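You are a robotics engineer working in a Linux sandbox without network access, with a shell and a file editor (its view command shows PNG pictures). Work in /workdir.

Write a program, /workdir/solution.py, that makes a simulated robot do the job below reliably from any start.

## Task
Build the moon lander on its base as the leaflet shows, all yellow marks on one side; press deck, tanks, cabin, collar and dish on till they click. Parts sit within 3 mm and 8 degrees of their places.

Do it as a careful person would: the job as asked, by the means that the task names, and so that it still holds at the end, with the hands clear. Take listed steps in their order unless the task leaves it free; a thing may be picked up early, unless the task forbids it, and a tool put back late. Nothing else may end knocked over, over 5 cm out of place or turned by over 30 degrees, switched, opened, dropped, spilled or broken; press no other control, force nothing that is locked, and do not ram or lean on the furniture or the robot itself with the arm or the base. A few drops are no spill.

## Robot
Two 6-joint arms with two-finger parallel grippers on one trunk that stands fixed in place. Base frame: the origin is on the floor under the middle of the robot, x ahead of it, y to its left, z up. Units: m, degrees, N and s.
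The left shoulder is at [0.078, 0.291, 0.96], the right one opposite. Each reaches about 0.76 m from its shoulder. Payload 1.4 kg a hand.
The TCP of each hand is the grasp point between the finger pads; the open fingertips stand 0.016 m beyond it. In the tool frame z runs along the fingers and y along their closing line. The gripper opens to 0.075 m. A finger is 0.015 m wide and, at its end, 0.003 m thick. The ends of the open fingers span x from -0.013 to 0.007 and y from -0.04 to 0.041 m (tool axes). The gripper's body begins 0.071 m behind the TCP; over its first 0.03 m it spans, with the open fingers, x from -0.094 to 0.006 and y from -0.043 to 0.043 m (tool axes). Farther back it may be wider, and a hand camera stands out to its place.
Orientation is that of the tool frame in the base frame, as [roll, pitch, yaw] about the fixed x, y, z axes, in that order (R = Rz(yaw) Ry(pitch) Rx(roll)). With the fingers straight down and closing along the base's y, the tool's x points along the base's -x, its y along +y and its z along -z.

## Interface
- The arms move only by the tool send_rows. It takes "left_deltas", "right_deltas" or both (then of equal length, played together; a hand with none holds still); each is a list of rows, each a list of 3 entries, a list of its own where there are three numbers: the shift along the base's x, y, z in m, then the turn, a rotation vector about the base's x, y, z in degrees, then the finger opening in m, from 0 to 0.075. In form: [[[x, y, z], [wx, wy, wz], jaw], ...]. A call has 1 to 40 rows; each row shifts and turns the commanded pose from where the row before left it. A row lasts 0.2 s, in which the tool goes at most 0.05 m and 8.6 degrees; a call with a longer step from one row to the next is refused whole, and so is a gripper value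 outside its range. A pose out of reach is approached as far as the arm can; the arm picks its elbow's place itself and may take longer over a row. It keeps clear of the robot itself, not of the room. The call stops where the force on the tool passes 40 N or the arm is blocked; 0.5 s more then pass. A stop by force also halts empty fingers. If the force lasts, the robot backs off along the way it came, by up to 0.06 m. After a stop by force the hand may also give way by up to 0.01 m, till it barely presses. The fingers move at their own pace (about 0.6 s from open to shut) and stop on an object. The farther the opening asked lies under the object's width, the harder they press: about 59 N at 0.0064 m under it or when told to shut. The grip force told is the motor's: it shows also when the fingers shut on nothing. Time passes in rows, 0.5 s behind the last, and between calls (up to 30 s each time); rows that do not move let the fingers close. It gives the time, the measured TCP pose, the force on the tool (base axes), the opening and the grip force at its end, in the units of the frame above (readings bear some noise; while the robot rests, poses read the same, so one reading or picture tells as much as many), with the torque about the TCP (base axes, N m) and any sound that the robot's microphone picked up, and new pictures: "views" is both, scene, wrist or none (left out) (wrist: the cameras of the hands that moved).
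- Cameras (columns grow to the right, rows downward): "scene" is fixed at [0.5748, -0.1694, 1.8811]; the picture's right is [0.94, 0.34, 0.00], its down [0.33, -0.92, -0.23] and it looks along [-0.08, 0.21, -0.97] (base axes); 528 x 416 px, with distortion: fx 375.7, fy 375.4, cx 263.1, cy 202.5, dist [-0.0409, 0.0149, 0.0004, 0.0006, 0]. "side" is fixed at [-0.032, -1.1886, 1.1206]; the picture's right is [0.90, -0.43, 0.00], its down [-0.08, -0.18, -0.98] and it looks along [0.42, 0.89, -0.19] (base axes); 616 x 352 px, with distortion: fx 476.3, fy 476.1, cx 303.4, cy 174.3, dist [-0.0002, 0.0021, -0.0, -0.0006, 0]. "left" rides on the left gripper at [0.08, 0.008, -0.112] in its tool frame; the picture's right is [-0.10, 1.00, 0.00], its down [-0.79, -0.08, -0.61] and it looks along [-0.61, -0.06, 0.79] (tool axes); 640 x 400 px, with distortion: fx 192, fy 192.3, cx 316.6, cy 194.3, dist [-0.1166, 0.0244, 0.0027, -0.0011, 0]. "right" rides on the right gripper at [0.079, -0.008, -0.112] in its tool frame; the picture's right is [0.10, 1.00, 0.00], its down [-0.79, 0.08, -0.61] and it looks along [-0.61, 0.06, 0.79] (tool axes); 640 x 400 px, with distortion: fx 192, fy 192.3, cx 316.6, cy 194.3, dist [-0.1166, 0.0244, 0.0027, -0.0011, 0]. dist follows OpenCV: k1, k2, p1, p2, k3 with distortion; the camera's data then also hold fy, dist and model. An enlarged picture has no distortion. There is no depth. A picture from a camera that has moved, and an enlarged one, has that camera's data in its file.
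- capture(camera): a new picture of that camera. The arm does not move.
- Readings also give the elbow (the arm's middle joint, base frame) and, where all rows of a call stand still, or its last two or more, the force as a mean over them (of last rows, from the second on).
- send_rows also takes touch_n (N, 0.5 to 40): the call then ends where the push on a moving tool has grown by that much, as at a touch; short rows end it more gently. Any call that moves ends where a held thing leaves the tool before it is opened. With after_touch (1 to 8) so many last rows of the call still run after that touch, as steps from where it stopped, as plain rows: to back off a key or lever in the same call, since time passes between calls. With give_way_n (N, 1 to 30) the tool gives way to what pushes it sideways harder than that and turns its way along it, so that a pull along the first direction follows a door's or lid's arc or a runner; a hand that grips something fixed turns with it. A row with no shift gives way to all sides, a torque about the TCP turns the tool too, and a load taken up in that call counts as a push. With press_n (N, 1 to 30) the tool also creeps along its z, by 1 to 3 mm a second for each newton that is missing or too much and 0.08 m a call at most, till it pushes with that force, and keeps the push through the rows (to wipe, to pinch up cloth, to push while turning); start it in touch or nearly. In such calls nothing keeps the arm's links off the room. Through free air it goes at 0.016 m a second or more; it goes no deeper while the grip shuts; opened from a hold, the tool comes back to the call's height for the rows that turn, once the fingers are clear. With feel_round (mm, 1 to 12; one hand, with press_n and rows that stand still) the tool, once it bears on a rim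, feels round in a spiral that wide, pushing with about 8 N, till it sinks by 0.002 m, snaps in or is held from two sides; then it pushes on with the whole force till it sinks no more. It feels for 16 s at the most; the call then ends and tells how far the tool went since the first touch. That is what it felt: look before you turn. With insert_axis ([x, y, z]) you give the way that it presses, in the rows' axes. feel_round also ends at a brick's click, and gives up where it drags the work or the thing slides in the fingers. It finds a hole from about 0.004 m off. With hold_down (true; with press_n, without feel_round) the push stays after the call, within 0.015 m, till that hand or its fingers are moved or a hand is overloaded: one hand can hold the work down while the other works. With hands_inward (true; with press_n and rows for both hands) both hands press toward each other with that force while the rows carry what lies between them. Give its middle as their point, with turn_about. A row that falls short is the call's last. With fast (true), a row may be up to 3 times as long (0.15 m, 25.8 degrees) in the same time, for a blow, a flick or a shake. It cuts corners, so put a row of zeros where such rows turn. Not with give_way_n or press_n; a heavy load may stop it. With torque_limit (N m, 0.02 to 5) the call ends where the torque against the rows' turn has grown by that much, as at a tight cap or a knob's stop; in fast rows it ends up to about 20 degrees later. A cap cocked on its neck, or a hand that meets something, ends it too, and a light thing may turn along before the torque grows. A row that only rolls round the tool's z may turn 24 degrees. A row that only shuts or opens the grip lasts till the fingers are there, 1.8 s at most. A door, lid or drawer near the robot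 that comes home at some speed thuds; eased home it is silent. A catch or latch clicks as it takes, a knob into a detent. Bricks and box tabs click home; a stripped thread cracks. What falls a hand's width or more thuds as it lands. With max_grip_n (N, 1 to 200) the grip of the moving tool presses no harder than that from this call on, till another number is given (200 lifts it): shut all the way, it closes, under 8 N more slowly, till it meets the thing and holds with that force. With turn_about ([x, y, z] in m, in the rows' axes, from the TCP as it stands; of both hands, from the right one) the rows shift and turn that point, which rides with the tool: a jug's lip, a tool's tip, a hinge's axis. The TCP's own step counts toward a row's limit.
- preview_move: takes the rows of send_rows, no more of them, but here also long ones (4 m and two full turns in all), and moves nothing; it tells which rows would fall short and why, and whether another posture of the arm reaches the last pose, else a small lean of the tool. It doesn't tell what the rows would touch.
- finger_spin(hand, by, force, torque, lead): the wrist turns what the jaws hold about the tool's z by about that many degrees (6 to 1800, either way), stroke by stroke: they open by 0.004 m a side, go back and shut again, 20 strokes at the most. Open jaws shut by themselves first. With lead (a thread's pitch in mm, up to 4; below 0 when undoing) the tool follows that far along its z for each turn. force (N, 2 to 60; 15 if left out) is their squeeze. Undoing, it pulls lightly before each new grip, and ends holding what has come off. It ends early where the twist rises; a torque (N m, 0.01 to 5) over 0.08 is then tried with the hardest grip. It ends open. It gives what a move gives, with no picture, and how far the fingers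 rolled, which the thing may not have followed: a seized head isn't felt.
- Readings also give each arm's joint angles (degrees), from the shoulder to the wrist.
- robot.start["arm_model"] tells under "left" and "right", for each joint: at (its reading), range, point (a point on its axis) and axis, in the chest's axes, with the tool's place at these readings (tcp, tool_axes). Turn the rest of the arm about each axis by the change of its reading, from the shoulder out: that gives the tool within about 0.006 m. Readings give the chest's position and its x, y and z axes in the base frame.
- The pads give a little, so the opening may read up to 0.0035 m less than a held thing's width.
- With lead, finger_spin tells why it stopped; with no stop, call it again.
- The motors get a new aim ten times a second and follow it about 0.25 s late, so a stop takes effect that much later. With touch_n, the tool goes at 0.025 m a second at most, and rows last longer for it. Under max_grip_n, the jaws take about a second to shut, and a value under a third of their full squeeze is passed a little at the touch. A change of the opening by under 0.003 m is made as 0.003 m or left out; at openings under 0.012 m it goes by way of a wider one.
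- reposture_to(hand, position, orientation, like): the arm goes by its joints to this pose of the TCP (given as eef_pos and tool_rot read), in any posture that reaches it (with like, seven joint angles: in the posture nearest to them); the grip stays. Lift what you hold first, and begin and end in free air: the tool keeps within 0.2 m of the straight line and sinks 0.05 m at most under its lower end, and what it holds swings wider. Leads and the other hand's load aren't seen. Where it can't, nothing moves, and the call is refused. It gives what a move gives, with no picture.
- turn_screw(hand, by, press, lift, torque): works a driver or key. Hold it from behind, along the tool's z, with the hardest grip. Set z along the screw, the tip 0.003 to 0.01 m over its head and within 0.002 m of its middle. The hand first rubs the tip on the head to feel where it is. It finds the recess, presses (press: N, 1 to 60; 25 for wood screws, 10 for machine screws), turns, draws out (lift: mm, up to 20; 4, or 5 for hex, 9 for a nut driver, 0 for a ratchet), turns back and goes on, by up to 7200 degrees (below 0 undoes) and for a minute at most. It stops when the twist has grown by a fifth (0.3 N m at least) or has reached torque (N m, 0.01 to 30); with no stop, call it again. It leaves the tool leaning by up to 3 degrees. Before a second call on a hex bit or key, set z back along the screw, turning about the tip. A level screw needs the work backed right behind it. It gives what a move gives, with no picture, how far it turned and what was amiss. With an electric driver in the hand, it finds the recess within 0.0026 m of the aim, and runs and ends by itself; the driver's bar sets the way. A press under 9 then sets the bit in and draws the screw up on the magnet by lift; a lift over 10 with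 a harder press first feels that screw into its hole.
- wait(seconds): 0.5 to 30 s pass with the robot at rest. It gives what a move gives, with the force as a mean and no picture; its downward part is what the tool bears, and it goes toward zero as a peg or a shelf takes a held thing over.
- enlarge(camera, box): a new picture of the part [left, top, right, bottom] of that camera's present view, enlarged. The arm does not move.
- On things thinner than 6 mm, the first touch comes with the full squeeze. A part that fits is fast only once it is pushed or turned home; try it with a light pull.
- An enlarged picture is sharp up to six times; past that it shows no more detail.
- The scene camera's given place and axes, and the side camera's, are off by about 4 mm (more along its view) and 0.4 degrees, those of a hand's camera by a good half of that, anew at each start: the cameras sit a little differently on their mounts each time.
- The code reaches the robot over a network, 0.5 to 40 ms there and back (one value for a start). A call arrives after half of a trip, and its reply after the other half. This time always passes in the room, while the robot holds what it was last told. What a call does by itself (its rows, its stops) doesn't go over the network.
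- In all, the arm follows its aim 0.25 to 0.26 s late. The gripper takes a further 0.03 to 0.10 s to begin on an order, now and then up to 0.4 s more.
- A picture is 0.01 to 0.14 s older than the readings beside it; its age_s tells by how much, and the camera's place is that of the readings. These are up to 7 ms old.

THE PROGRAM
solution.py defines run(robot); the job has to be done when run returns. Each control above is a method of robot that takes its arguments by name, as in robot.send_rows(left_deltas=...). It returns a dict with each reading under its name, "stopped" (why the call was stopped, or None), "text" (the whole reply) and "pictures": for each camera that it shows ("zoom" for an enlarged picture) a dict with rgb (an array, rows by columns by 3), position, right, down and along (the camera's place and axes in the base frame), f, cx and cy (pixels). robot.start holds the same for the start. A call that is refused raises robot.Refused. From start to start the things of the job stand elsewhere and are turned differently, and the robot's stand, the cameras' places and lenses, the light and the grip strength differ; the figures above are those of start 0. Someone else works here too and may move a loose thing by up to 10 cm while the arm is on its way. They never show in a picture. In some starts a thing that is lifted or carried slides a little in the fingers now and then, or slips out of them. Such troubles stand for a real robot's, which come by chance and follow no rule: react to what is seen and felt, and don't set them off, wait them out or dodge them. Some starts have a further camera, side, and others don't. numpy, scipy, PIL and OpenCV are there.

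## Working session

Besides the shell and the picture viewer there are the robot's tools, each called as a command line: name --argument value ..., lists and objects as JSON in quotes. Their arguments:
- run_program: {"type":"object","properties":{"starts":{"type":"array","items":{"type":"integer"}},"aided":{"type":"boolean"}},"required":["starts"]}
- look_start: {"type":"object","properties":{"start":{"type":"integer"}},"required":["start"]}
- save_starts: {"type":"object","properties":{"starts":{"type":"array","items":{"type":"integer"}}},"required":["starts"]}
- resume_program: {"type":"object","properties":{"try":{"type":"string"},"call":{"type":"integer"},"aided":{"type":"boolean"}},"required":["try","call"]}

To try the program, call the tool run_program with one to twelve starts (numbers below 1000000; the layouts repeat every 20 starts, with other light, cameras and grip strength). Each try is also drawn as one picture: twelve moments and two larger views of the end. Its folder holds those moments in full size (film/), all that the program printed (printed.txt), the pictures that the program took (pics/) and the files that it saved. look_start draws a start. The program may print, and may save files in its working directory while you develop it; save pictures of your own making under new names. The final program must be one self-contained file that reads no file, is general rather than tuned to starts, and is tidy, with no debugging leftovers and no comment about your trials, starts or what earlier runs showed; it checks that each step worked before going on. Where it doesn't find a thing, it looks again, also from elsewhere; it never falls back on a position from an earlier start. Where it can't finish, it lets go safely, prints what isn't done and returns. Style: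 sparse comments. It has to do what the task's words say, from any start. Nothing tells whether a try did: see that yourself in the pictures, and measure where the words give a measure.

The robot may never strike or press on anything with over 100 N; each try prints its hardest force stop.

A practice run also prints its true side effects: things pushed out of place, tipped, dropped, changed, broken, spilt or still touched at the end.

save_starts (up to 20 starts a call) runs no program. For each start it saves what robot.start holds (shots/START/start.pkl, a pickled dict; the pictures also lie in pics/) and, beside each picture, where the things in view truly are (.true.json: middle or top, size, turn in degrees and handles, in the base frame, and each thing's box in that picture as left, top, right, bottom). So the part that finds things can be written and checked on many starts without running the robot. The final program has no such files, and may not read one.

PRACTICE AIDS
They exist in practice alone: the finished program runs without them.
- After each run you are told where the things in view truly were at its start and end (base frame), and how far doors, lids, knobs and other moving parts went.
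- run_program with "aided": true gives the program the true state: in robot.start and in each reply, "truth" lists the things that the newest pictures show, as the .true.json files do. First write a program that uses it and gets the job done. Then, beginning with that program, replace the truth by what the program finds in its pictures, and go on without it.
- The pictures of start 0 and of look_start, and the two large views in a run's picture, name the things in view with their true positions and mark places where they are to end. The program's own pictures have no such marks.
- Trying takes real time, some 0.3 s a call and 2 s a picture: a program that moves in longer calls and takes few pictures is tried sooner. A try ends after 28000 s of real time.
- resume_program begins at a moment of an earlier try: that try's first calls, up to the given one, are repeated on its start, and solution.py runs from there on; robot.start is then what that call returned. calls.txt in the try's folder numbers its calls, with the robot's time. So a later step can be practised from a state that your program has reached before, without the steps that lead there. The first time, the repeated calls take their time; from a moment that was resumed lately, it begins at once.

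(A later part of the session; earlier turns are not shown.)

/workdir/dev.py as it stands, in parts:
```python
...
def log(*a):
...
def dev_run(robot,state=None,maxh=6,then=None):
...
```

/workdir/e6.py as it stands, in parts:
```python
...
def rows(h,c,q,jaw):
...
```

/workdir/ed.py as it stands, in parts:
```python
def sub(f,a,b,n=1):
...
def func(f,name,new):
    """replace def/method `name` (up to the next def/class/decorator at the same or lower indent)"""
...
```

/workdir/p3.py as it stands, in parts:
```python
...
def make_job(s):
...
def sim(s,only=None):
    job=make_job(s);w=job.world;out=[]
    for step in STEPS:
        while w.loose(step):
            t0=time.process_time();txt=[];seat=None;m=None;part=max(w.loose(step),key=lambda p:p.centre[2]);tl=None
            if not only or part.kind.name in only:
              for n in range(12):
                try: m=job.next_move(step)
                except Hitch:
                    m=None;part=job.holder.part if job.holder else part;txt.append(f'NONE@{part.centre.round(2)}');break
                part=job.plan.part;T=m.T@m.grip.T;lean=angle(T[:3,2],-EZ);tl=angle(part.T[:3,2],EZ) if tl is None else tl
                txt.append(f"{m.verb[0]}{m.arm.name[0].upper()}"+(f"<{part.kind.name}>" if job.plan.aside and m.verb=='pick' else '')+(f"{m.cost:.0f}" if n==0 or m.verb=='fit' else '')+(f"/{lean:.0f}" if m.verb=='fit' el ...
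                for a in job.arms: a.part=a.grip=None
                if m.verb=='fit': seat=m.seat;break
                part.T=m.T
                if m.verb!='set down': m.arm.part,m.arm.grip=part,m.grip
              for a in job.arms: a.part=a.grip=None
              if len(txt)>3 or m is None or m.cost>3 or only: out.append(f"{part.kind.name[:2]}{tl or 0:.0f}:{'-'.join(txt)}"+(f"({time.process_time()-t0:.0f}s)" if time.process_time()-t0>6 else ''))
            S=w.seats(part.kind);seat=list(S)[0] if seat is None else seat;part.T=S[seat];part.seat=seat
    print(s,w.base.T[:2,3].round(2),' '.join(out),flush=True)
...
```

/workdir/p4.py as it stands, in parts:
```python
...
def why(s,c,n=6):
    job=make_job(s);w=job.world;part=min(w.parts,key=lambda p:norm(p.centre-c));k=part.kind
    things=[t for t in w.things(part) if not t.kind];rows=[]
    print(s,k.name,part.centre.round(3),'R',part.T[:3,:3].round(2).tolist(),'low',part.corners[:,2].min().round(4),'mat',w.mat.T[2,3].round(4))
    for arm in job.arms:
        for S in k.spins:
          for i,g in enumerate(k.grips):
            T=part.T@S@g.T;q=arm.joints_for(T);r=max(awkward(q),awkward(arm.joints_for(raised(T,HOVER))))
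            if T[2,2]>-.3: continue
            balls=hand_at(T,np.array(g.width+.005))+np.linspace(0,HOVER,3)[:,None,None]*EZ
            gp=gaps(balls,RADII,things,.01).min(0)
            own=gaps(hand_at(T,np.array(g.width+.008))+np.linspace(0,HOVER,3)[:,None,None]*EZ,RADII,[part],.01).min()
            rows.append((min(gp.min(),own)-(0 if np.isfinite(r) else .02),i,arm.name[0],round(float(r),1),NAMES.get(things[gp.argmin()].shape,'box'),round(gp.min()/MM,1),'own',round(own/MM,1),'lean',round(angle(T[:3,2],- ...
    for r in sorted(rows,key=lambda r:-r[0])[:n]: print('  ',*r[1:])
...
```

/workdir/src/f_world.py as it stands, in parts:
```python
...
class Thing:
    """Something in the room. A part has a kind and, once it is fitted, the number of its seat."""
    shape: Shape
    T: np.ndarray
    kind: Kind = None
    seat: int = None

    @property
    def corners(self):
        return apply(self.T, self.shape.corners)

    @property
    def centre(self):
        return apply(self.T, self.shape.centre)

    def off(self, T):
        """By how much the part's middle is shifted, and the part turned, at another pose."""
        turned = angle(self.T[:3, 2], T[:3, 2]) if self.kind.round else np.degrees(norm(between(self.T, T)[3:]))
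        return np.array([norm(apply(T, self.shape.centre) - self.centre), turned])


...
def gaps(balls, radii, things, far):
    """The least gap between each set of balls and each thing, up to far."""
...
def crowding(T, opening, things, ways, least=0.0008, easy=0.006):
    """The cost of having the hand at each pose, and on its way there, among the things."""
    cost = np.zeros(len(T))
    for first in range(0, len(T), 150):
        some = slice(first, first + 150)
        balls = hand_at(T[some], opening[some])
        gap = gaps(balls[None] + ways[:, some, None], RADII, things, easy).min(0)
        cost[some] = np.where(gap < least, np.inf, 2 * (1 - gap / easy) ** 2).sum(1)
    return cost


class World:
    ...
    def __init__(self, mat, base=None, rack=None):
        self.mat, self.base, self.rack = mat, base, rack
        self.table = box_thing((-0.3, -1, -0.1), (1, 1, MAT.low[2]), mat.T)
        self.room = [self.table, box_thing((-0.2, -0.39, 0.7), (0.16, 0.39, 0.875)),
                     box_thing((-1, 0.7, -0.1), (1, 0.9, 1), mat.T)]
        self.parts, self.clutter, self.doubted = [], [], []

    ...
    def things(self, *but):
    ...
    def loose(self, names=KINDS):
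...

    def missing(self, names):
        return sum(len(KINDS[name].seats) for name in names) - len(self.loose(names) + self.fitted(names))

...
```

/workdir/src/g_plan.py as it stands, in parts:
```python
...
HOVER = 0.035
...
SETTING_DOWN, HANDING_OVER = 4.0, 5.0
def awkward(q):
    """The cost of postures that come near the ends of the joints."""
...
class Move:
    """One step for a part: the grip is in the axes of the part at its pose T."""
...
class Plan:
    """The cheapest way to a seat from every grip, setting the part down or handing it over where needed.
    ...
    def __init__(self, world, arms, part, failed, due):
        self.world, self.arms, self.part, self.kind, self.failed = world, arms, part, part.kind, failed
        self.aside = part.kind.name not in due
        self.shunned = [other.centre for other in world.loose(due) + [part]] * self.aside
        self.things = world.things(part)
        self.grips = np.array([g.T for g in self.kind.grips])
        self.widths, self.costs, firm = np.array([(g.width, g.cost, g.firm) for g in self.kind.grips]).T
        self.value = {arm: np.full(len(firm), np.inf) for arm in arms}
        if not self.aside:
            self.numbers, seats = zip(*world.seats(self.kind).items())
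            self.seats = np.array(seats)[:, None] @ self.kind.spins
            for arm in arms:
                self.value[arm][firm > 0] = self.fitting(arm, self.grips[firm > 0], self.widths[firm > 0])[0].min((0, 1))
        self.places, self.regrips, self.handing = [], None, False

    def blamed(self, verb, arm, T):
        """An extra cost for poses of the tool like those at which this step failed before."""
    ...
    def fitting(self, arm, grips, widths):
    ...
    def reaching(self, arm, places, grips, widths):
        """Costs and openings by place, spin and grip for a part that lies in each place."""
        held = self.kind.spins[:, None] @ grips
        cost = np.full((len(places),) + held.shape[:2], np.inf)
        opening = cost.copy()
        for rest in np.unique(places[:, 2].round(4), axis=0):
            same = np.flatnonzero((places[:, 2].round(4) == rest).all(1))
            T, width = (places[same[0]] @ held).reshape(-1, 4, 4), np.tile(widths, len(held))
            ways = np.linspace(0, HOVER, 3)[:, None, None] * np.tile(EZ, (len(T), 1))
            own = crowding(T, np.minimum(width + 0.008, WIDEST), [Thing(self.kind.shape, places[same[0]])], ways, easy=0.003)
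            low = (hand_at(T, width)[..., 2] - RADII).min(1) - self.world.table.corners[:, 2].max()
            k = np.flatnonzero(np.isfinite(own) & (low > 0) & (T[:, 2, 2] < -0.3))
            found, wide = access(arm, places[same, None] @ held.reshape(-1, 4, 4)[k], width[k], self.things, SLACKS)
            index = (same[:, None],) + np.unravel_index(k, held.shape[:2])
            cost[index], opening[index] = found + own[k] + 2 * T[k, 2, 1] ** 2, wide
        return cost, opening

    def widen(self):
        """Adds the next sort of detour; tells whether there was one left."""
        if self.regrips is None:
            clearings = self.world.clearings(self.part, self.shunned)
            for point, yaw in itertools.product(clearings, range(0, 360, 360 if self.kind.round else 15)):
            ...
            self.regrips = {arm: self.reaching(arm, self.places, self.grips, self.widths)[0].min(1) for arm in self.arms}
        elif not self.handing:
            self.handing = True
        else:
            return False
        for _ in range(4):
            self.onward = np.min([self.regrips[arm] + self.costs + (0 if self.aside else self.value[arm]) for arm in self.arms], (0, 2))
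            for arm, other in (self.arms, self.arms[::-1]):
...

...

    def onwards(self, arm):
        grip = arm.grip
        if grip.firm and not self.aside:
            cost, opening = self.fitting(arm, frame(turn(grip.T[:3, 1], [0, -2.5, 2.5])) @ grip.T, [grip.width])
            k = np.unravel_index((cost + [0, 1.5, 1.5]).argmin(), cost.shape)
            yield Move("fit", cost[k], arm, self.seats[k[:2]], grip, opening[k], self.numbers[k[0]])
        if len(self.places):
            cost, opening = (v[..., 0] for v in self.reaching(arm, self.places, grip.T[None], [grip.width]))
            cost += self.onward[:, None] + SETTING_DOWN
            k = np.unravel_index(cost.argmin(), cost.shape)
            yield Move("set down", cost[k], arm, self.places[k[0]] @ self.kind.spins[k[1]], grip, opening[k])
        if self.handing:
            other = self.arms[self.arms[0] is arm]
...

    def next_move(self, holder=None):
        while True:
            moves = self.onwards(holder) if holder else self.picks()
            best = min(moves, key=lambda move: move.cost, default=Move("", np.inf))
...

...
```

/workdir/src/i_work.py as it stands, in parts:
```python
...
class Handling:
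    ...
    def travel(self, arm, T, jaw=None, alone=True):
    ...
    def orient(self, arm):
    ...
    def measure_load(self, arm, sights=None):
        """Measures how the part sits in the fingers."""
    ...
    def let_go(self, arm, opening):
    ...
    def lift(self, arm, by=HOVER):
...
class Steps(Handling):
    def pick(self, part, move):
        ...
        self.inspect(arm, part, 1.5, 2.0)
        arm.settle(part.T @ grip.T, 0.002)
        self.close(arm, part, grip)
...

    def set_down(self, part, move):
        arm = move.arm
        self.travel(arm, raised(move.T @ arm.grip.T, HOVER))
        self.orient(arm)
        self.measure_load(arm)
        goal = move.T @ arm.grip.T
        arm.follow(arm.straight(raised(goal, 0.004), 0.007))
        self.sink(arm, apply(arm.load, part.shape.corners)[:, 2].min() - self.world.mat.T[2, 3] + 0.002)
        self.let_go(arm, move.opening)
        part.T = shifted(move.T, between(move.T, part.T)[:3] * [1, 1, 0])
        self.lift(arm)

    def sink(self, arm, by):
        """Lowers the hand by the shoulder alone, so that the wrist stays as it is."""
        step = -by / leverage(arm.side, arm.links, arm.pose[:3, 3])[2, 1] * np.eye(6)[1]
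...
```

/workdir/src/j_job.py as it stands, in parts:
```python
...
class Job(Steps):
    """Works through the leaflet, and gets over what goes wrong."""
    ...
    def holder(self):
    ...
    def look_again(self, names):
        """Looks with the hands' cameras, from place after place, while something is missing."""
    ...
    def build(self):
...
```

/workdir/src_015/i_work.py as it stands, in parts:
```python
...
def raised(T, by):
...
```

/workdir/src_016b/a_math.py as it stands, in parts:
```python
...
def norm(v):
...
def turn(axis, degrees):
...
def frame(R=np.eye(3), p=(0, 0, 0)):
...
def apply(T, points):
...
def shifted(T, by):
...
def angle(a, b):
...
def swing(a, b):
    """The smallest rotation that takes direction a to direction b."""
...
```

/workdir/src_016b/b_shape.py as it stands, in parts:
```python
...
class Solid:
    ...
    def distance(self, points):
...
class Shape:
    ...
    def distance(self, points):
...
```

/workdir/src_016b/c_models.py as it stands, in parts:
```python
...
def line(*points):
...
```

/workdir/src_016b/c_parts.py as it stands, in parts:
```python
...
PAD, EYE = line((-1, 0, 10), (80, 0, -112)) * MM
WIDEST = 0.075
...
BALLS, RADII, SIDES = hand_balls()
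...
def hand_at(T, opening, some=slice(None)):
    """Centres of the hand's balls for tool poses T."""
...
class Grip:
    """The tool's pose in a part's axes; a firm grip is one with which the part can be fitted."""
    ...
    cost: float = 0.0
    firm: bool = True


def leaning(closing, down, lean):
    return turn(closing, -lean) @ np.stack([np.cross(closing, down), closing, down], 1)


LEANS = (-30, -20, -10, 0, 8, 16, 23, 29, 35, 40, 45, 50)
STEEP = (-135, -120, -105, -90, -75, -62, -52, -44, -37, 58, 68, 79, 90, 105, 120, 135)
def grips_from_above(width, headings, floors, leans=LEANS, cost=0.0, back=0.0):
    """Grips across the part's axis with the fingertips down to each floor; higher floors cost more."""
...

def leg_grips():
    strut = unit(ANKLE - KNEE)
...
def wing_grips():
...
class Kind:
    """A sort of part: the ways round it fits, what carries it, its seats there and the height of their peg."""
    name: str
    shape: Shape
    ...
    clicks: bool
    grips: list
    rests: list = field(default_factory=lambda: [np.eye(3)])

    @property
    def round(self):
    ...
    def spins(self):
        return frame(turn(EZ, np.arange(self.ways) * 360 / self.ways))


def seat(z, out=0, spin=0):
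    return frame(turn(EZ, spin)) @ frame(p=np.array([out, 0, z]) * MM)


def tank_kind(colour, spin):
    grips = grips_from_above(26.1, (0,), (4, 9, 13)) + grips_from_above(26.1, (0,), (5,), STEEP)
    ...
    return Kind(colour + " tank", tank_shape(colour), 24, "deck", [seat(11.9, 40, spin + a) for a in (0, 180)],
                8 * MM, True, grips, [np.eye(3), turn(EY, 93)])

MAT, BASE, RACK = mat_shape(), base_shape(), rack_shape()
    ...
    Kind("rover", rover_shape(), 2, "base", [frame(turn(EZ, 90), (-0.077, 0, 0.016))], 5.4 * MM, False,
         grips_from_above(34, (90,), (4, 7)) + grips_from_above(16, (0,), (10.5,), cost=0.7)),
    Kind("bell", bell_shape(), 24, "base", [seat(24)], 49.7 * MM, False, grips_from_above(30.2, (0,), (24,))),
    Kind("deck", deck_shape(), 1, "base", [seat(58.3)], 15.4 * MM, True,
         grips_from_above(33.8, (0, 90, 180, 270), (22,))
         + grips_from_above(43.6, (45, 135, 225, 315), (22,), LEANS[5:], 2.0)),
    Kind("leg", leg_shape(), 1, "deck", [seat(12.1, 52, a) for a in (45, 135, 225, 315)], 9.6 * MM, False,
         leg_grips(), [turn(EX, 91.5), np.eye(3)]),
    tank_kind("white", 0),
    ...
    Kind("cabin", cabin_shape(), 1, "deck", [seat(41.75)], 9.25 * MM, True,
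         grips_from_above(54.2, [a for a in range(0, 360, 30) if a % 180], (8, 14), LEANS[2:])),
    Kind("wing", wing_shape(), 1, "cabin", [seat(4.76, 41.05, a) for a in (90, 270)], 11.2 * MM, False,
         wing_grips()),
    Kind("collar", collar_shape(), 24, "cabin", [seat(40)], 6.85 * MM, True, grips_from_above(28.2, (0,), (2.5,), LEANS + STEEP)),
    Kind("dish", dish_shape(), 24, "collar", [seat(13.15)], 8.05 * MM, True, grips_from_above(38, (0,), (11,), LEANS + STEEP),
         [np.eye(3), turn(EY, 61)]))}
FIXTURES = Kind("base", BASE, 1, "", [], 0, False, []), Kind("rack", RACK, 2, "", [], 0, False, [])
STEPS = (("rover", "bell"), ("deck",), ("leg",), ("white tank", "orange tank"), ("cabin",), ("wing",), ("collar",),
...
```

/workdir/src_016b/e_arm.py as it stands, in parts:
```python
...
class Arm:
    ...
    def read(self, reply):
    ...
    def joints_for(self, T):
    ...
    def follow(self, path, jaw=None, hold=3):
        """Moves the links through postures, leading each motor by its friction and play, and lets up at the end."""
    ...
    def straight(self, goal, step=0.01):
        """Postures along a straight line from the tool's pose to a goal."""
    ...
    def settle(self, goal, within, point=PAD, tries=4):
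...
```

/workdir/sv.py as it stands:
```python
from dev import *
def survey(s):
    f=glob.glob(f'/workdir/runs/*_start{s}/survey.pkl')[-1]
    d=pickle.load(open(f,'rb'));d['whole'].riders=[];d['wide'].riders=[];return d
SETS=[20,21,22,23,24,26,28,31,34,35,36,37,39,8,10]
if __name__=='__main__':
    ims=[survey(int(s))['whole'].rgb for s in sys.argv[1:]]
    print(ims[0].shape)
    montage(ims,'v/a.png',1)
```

View /workdir/v/a.png

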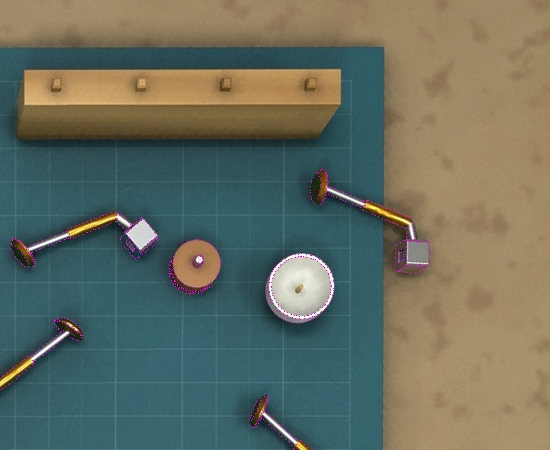

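```bash
cd /workdir && cat > /tmp/e.py <<'E'
import sys;sys.path.insert(0,'/workdir')
from ed import *
P='src/c_parts.py'
sub(P,'''def leg_grips():''','''def across(centre, width, axis=EZ, count=6):
    """Ways to pinch a round piece."""
    return [(centre, swing(EZ, axis) @ turn(EZ, 180 * k / count) @ EY, width) for k in range(count)]


def leg_pinches():
    strut = [across(KNEE + share * (ANKLE - KNEE), width, ANKLE - KNEE) for share, width in ((0.3, 5.9), (0.68, 4.1))]
    return sum(strut, [((0, 0, 6.9), EY, 15.7), ((0, 0, 6.9), EZ, 13.75)] + across(ANKLE - EZ, 20))


def leg_grips():''')
sub(P,'''    """A sort of part: the ways round it fits, what carries it, its seats there and the height of their peg."""''','''    """A sort of part: the ways round it fits, what carries it, its seats there and the height of their peg.
    Where its grips are of no use, it is pinched from any side: at a point, along a line, over a width."""''')
sub(P,'''    grips: list
    rests''','''    grips: list
    pinches: list
    rests''')
sub(P,'''        return frame(turn(EZ, np.arange(self.ways) * 360 / self.ways))
''','''        return frame(turn(EZ, np.arange(self.ways) * 360 / self.ways))

    @functools.cached_property
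    def spare_grips(self):
        return [Grip(frame(R, np.multiply(centre, MM) - R @ (PAD + back * MM * EZ)), width * MM, 2 + back / 5, False)
                for (centre, closing, width), side, back in itertools.product(self.pinches, (1, -1), (0, 2.5))
                for R in leaning(side * closing, swing(EZ, closing) @ EX, np.arange(0, 360, 10))]
''')
sub(P,'8 * MM, True, grips, [np.eye(3), turn(EY, 93)])','8 * MM, True, grips, [((0, 0, 13), EY, 26.1), ((0, 0, 14), EZ, 28)], [np.eye(3), turn(EY, 93)])')
sub(P,'grips_from_above(16, (0,), (10.5,), cost=0.7)),','grips_from_above(16, (0,), (10.5,), cost=0.7),\n         [((0, 0, 10), EX, 34), ((0, 0, 13.5), EY, 16), ((0, 0, 9), EZ, 18)]),')
sub(P,'grips_from_above(30.2, (0,), (24,))),','grips_from_above(30.2, (0,), (24,)),\n         [((0, 0, 29), EY, 30.2)]),')
sub(P,'LEANS[5:], 2.0)),','LEANS[5:], 2.0), across((0, 0, 32), 33.8, count=2)),')
sub(P,'leg_grips(), [turn','leg_grips(), leg_pinches(), [turn')
sub(P,'(8, 14), LEANS[2:])),','(8, 14), LEANS[2:]),\n         across((0, 0, 17), 54.2) + across((0, 0, 43), 8.2)),')
sub(P,'         wing_grips()),','         wing_grips(), [((0, 0, 7), EY, 17.8), ((0, 0, 7), EZ, 13.75)]),')
sub(P,'True, grips_from_above(28.2, (0,), (2.5,), LEANS + STEEP)),','True,\n         grips_from_above(28.2, (0,), (2.5,), LEANS + STEEP), [((0, 0, 7), EY, 28.2)]),')
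sub(P,'''         [np.eye(3), turn(EY, 61)]))}''','''         [((0, 0, 19), EY, 38), ((0, 0, 6), EY, 20)], [np.eye(3), turn(EY, 61)]))}''')
sub(P,'''Kind("base", BASE, 1, "", [], 0, False, []), Kind("rack", RACK, 2, "", [], 0, False, [])''','''Kind("base", BASE, 1, "", [], 0, False, [], []), Kind("rack", RACK, 2, "", [], 0, False, [], [])''')
G='src/g_plan.py'
sub(G,'''            ways = np.linspace(0, HOVER, 3)[:, None, None] * np.tile(EZ, (len(T), 1))
            own = crowding(T, np.minimum(width + 0.008, WIDEST), [Thing(self.kind.shape, places[same[0]])], ways, easy=0.003)
            low = (hand_at(T, width)[..., 2] - RADII).min(1) - self.world.table.corners[:, 2].max()
            k = np.flatnonzero(np.isfinite(own) & (low > 0) & (T[:, 2, 2] < -0.3))
            found,''','''            k = np.flatnonzero((T[:, 2, 2] < -0.3) & (self.world.headroom(T, width, self.world.table) > -GRAZE))
            ways = np.linspace(0, HOVER, 3)[:, None, None] * np.tile(EZ, (len(k), 1))
            own = crowding(T[k], np.minimum(width[k] + 0.008, WIDEST), [Thing(self.kind.shape, places[same[0]])], ways, easy=0.003)
            k, own = k[np.isfinite(own)], own[np.isfinite(own)]
            found,''')
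sub(G,'found + own[k] + 2','found + own + 2')
sub(G,'''        elif not self.handing:
            self.handing = True
        else:
            return False
''','''        elif not self.handing:
            self.handing = True
        else:
            self.pinching, was = True, self.pinching
            return not was
''')
sub(G,'self.places, self.regrips, self.handing = [], None, False','self.places, self.regrips, self.handing, self.pinching = [], None, False, False')
func(G,'picks','''
    def grasps(self, arm, grips, onward):
        """Ways to pick the part up with these grips, the cheapest first."""
        T, (poses, widths, costs) = self.part.T, (np.array(v) for v in zip(*((g.T, g.width, g.cost) for g in grips)))
        cost, opening = (v[0] for v in self.reaching(arm, T[None], poses, widths))
        cost += costs + onward + self.blamed("pick", arm, T @ self.kind.spins[:, None] @ poses)
        for spin, k in zip(*np.unravel_index(np.argsort(cost, None)[:np.isfinite(cost).sum()], cost.shape)):
            yield Move("pick", cost[spin, k], arm, T @ self.kind.spins[spin], grips[k], opening[spin, k])

    def picks(self):
        for arm in self.arms:
            yield from itertools.islice(self.grasps(arm, self.kind.grips, self.value[arm]), 1)
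            for move in itertools.islice(self.grasps(arm, self.kind.spare_grips, 0), 6 * self.pinching):
                yield replace(move, cost=move.cost + min(way.cost for way in self.onwards(arm, move.grip)))
''')
sub(G,'''    def onwards(self, arm):
        grip = arm.grip
''','''    def onwards(self, arm, grip):
''')
sub(G,'self.onwards(holder) if','self.onwards(holder, holder.grip) if')
W='src/f_world.py'
sub(W,'''        gap = gaps(balls[None] + ways[:, some, None], RADII, things, easy).min(0)
''','''        gap = np.minimum(gaps(balls[None] + ways[:, some, None], RADII, things, easy).min(0) + give, easy)
''')
sub(W,'''    cost = np.zeros(len(T))
    for first''','''    cost, give = np.zeros(len(T)), [thing.give for thing in things]
    for first''')
sub(W,'''    """Something in the room. A part has a kind and, once it is fitted, the number of its seat."""''','''    """Something in the room. A part has a kind and, once it is fitted, the number of its seat.
    Plans may cut into the ground by its give; the hand is then kept that much higher."""''')
sub(W,'''    seat: int = None
''','''    seat: int = None
    give: float = 0.0
''')
sub(W,'''        self.room = [''','''        self.mat.give = self.table.give = 0.002
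        self.room = [''')
sub(G,'(self.world.headroom(T, width, self.world.table) > -GRAZE))','((hand_at(T, width)[..., 2] - RADII).min(1) > floor))')
sub(G,'''        opening = cost.copy()
''','''        opening, floor = cost.copy(), self.world.table.corners[:, 2].max() - self.world.table.give
''')
sub(W,'''    def missing(''','''    def above_ground(self, T, opening):
        """The tool's pose, raised where it would touch the mat or the table."""
        return raised(T, 0.001 - gaps(hand_at(T, opening), RADII, [self.mat, self.table], 0.001).min())

    def missing(''')
sub('src/i_work.py','arm.settle(part.T @ grip.T, 0.002)','arm.settle(self.world.above_ground(part.T @ grip.T, arm.width), 0.002)')
E
python /tmp/e.py; cat >> p3.py <<'E'
E
python - <<'E'
from ed import *
sub('p3.py',"""+(f"<{part.kind.name}>" """,'''+('*' if m.grip.cost>=2 and not m.grip.firm and m.verb=='pick' else '')+(f"<{part.kind.name}>" ''')
E
(python p3.py "[20,25,36]" > o1.txt 2>&1 &  python p3.py "[31,35,23]" > o2.txt 2>&1; wait); cat o1.txt o2.txt
```

```text
20 [0.54 0.1 ] le91:pR7-sR-pR-fR0/50 le91:pR9-sR-pL-fL0/50 or0:pL<cabin>4-sL-pL*-hR-fR0/40(6s)
25 [ 0.61 -0.06] le90:pR9-sR-pR-fR0/50 le91:pR10-sR-pL-fL0/50 le98:pR17-sR-pL-hR-fR0/40 or0:pL5-sL-pR-fR0/40 wh0:pL8-sL-pR-fR2/45 ca0:pL4-sL-pR-fR0/40
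36 [0.61 0.  ] le92:pR12-sR-pL-fL0/50 le92:pR9-sR-pR-fR0/50 ca0:NONE@[0.74 0.37 0.77](13s)
31 [0.5 0.1] le92:pL10-sL-pL-fL0/50 ca13:pL5-sL-pL-fL0/16 wi0:pR5-sR-pL-fL0/23
35 [ 0.45 -0.05] le94:pR10-sR-pR-fR0/50 le91:pR8-sR-pR-fR1/50
23 [ 0.6  -0.01] le91:pR8-sR-pR-fR0/50 ca11:pL5-sL-pL-fL0/45
```

```bash
cd /workdir && sed -i 's/for i,g in enumerate(k.grips):/for i,g in enumerate(k.grips+k.spare_grips):/; s/for s,c in((31.*why(s,np.array(c))/for s,c in eval(sys.argv[1]): why(s,np.array(c))/' p4.py && python p4.py "[(36,(.74,.37,.77)),(31,(.565,-.237,.752))]"; python - <<'E'
from p3 import *
job=make_job(36);w=job.world
part=w.loose(['cabin'])[0];P=Plan(w,job.arms,part,[],())
for arm in job.arms:
    for m in itertools.islice(P.grasps(arm,part.kind.spare_grips,0),4): print(arm.name,m.cost,m.grip.T[:3,3],m.grip.width,angle((m.T@m.grip.T)[:3,2],-EZ))
print([(NAMES.get(t.shape),t.centre.round(2)) for t in w.things(part) if t.centre[1]>.1],w.clutter[0].corners.round(2))
E
```

```text
36 cabin [0.745 0.369 0.767] R [[-0.76, -0.61, 0.21], [0.62, -0.78, -0.0], [0.17, 0.13, 0.98]] low 0.7359 mat 0.7455
   1335 l 0.0 mat 10.0 own -5.0 lean 58 clos z -0.03 [-9. 72. 52.  0. 74. -8.]
   1482 l 0.0 mat 10.0 own -5.0 lean 59 clos z 0.08 [ -1.  72.  51.   0. 109.   7.]
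   471 l 0.0 mat -5.3 own -0.6 lean 58 clos z -0.03 [-9. 73. 55. -4. 74. -8.]
   1299 l 0.0 mat 10.0 own -5.9 lean 58 clos z -0.03 [-9. 73. 50.  1. 74. -8.]
   1446 l 0.0 mat 10.0 own -5.9 lean 59 clos z 0.08 [ -1.  73.  49.   1. 109.   7.]
   435 l 0.0 mat -6.6 own -0.7 lean 58 clos z -0.03 [-9. 74. 53. -4. 74. -8.]
31 leg [ 0.565 -0.237  0.752] R [[0.59, 0.73, 0.35], [-0.54, 0.04, 0.84], [0.6, -0.69, 0.42]] low 0.7387 mat 0.739
   1146 r 1.4 mat 4.0 own 4.0 lean 11 clos z 0.17 [ -1.  51.  85.  33.  90. 115.]
   1145 r 0.9 mat 3.5 own 4.0 lean 18 clos z 0.17 [ -5.  50.  91.  24.  80. 112.]
   1144 r 0.6 mat 3.0 own 4.0 lean 27 clos z 0.17 [ -8.  50.  95.  17.  69. 110.]
   1143 r 0.4 mat 2.7 own 4.0 lean 36 clos z 0.17 [-11.  53.  96.  11.  59. 108.]
   1110 r 1.4 mat 1.5 own 4.0 lean 11 clos z 0.17 [ -1.  51.  85.  33.  90. 115.]
   1085 r 0.0 mat 1.2 own 4.0 lean 36 clos z -0.17 [ -2.  48.  93.  15.  62. -62.]
[('deck', array([0.68, 0.22, 0.77])), ('orange tank', array([0.48, 0.25, 0.76])), ('orange tank', array([0.5 , 0.39, 0.76])), ('white tank', array([0.53, 0.18, 0.76])), ('white tank', array([0.49, 0.48, 0.75])), (None, array([0.58, 0.8 , 1.2 ]))] [[ 0.79  0.25  0.73]
 [ 0.78  0.25  0.74]
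 [ 0.78 -0.3   0.74]
 [ 0.78 -0.3   0.73]
 [ 0.93  0.25  0.94]
 [ 0.92  0.25  0.94]
 [ 0.92 -0.3   0.94]
 [ 0.93 -0.3   0.94]]
```

```bash
cd /workdir && python - <<'E'
from ed import *
P='src/c_parts.py'
sub(P,'''        return [Grip(frame(R, np.multiply(centre, MM) - R @ (PAD + back * MM * EZ)), width * MM, 2 + back / 5, False)
                for (centre, closing, width), side, back in itertools.product(self.pinches, (1, -1), (0, 2.5))
''','''        return [Grip(frame(R, np.multiply(centre, MM) - R @ (PAD + off * MM)), width * MM, 2 + norm(off) / 5, False)
                for centre, closing, width in self.pinches for side in (1, -1) for off in line((0, 0, 0), (0, 0, 2.5), (4.5, 0, 1))
''')
sub(P,'across((0, 0, 17), 54.2) + across((0, 0, 43), 8.2)','across((0, 0, 20), 54.2, count=12)')
sub('p3.py',"if len(txt)>3 or m is None or m.cost>3 or only:","if len(txt)>3 or m is None or m.cost>3 or only or '*' in txt[0]:")
E
(python p3.py "[36,25]" > o1.txt 2>&1 &  python p3.py "[31,35]" leg > o2.txt 2>&1; wait); cat o1.txt o2.txt
```

```text
36 [0.61 0.  ] le92:pR12-sR-pL-fL0/50 le92:pR9-sR-pR-fR0/50 ca0:NONE@[0.74 0.37 0.77](19s)
25 [ 0.61 -0.06] le90:pR9-sR-pR-fR0/50 le91:pR10-sR-pL-fL0/50 le98:pR17-sR-pL-hR-fR0/40 or0:pL5-sL-pR-fR0/40 wh0:pL8-sL-pR-fR2/45 ca0:pL4-sL-pR-fR0/40
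31 [0.5 0.1] le0:pR1-fR0/23 le65:pR*9-hL-fL0/23(7s) le92:pL10-sL-pL-fL0/50 le92:pR6-hL-fL0/23
35 [ 0.45 -0.05] le94:pR10-sR-pR-fR0/50 le91:pR8-sR-pR-fR1/50 le92:pR7-hL-fL0/29 le78:pR9-hL-fL2/40
```

```bash
cd /workdir && python p4.py "[(36,(.74,.37,.77))]"; python - <<'E'
from p3 import *
job=make_job(36);w=job.world
part=w.loose(['cabin'])[0];arm=job.arms[0];k=part.kind
things=[t for t in w.things(part) if not t.kind];rows=[]
for i,g in enumerate(k.spare_grips):
    T=part.T@g.T;q=arm.joints_for(T);r=awkward(q),awkward(arm.joints_for(raised(T,HOVER)))
    if np.isfinite(r[0]) and T[2,2]<-.3:
        B=hand_at(T,np.array(g.width+.008));d=part.shape.distance(apply(inv(part.T),B))-RADII
        gm=np.array([t.shape.distance(apply(inv(t.T),B))-RADII for t in (w.mat,w.table)])
        rows.append((min(d.min(),gm.min()),i,np.round(r,1),'lean',round(angle(T[:3,2],-EZ)),round(d.min()/MM,1),BALLS[d.argmin()]/MM,(gm.min(1)/MM).round(1),BALLS[gm[0].argmin()]/MM,g.T[:3,1].round(2)))
for r in sorted(rows,key=lambda r:-r[0])[:6]: print(*r[1:])
E
```

```text
36 cabin [0.745 0.369 0.767] R [[-0.76, -0.61, 0.21], [0.62, -0.78, -0.0], [0.17, 0.13, 0.98]] low 0.7359 mat 0.7455
   976 l 0.1 mat 8.5 own 3.0 lean 53 clos z 0.02 [-5. 75. 47.  5. 92. -1.]
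   1048 l 0.1 mat 10.0 own 2.9 lean 53 clos z 0.02 [-5. 75. 46.  6. 92. -1.]
   1012 l 0.0 mat 10.0 own 2.9 lean 53 clos z 0.02 [-5. 74. 49.  5. 92. -1.]
   831 l 0.0 mat 0.7 own 4.0 lean 58 clos z -0.03 [-9. 74. 52. -2. 74. -8.]
   1266 l 0.0 mat -1.7 own 4.0 lean 59 clos z 0.08 [ -1.  74.  51.  -2. 109.   7.]
   795 l 0.0 mat -2.3 own 1.5 lean 58 clos z -0.03 [-9. 73. 54. -4. 74. -8.]
776 [0.  0.1] lean 53 3.0 [-3.5534  2.0358  9.2249] [ 8.5 17.5] [ 5.1289 -1.5711 14.6   ] [ 0.71 -0.71  0.  ]
848 [0.1 0.1] lean 53 2.9 [-0.8142  2.0358  9.2249] [12.7 21.7] [ 5.1289 -1.5711 14.6   ] [ 0.71 -0.71  0.  ]
812 [0. 0.] lean 53 2.9 [-1.9893  1.7884 12.0863] [10. 19.] [ 5.1289 -1.5711 14.6   ] [ 0.71 -0.71  0.  ]
631 [0. 0.] lean 58 4.0 [ 5.1289  1.5711 14.6   ] [0.7 9.7] [  89.    8. -124.] [ 0.5  -0.87 -0.  ]
1066 [0. 0.] lean 59 4.0 [ 4.3825 -2.3175  5.9676] [-1.7  7.3] [  89.   -8. -124.] [ 0.87 -0.5  -0.  ]
595 [0. 0.] lean 58 1.5 [ 3.697  -3.003  -1.9613] [-2.3  6.7] [  89.    8. -124.] [ 0.5  -0.87 -0.  ]
```

```bash
cd /workdir && python - <<'E'
from ed import *
G='src/g_plan.py'
sub(G,'''            cost, opening = self.fitting(arm, frame(turn(grip.T[:3, 1], [0, -2.5, 2.5])) @ grip.T, [grip.width])
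''','''            cost, opening = self.fitting(arm, grip.tipped([0, -2.5, 2.5]), [grip.width])
''')
sub(G,'''            cost, opening = (v[..., 0] for v in self.reaching(arm, self.places, grip.T[None], [grip.width]))
            cost += self.onward[:, None] + SETTING_DOWN
            k = np.unravel_index(cost.argmin(), cost.shape)
            yield Move("set down", cost[k], arm, self.places[k[0]] @ self.kind.spins[k[1]], grip, opening[k])
''','''            tipped = grip.tipped([0, -6, 6, -13, 13])
            cost, opening = self.reaching(arm, self.places, tipped, [grip.width] * 5)
            cost += self.onward[:, None, None] + SETTING_DOWN + [0, 1.5, 1.5, 4, 4]
            k = np.unravel_index(cost.argmin(), cost.shape)
            yield Move("set down", cost[k], arm, self.places[k[0]] @ self.kind.spins[k[1]], replace(grip, T=tipped[k[2]]), opening[k])
''')
sub('src/c_parts.py','''    firm: bool = True

''','''    firm: bool = True

    def tipped(self, degrees):
        """The tool's poses when it is tipped about the line between its pads."""
        return self.T @ frame(turn(EY, degrees), PAD) @ frame(p=-PAD)

''')
func('src/i_work.py','set_down','''
    def set_down(self, part, move):
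        arm, ground = move.arm, self.world.mat.T[2, 3]
        place = move.T @ move.grip.T @ inv(arm.grip.T)
        place = raised(place, ground - apply(place, part.shape.corners)[:, 2].min())
        self.travel(arm, raised(place @ arm.grip.T, HOVER))
        self.orient(arm)
        self.measure_load(arm)
        arm.follow(arm.straight(raised(place @ arm.grip.T, 0.004), 0.007))
        self.sink(arm, apply(arm.load, part.shape.corners)[:, 2].min() - ground + 0.002)
        self.let_go(arm, move.opening)
        part.T = shifted(move.T, (part.centre - apply(move.T, part.shape.centre)) * [1, 1, 0])
        self.lift(arm)
''')
E
(python p3.py "[36,25]" > o1.txt 2>&1 &  python p3.py "[31,20]" > o2.txt 2>&1; wait); cat o1.txt o2.txt
cat > build.py <<'E'
import glob,re,sys
out=[]
for f in sorted(glob.glob('/workdir/src/*.py')):
    out+=[l for l in open(f).read().rstrip('\n').split('\n') if not l.rstrip().endswith('#DEV')]
open(sys.argv[1] if len(sys.argv)>1 else '/workdir/solution.py','w').write('\n'.join(out)+'\n')
E
python build.py /tmp/sol.py && cd /tmp && python -c "import sol" && grep -n "log(\|log_\|os\.\|checkpoint" sol.py | grep -v "np.log" ; python -m pyflakes sol.py 2>&1 | head; wc sol.py
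```

```text
36 [0.61 0.  ] le92:pR12-sR-pL-fL0/50 le92:pR9-sR-pR-fR0/50 ca12:pL*8-sL-pL-fL0/40(12s)
25 [ 0.61 -0.06] le90:pR9-sR-pR-fR0/50 le91:pR10-sR-pL-fL0/50 le98:pR17-sR-pL-hR-fR0/40 or0:pL5-sL-pR-fR0/40 wh0:pL8-sL-pR-fR2/45 ca0:pL4-sL-pR-fR0/40
31 [0.5 0.1] le65:pR*9-hL-fL0/23(7s) le92:pL10-sL-pL-fL0/50 ca13:pL5-sL-pL-fL0/16 wi0:pR5-sR-pL-fL0/23
20 [0.54 0.1 ] le91:pR7-sR-pR-fR0/50 le91:pR9-sR-pL-fL0/50 or0:pL<cabin>4-sL-pL*-hR-fR0/40(7s)
python3.13: No module named pyflakes
  2415  14422 116613 sol.py
```

```bash
cd /workdir && cat > solution.py <<'E'
import sys;sys.path.insert(0,'/workdir')
import dev
from dev import *
_begin=Job.begin
def begin(job):
    _begin(job)
    w=job.world;true=w.parts;w.parts=[]
    job.look_again(KINDS)
    for p in w.parts:
        q=min((t for t in true if t.kind is p.kind),key=lambda t:norm(t.centre-p.centre),default=p)
        log('HAND',p.kind.name,round(p.score,2),np.round(q.off(p.T)/[MM,1]))
    log('HAND missing',[n for n in KINDS if w.missing([n])])
    w.parts=true
Job.begin=begin
def run(robot): dev.dev_run(robot,maxh=6)
E
```

```text
(no output)
```

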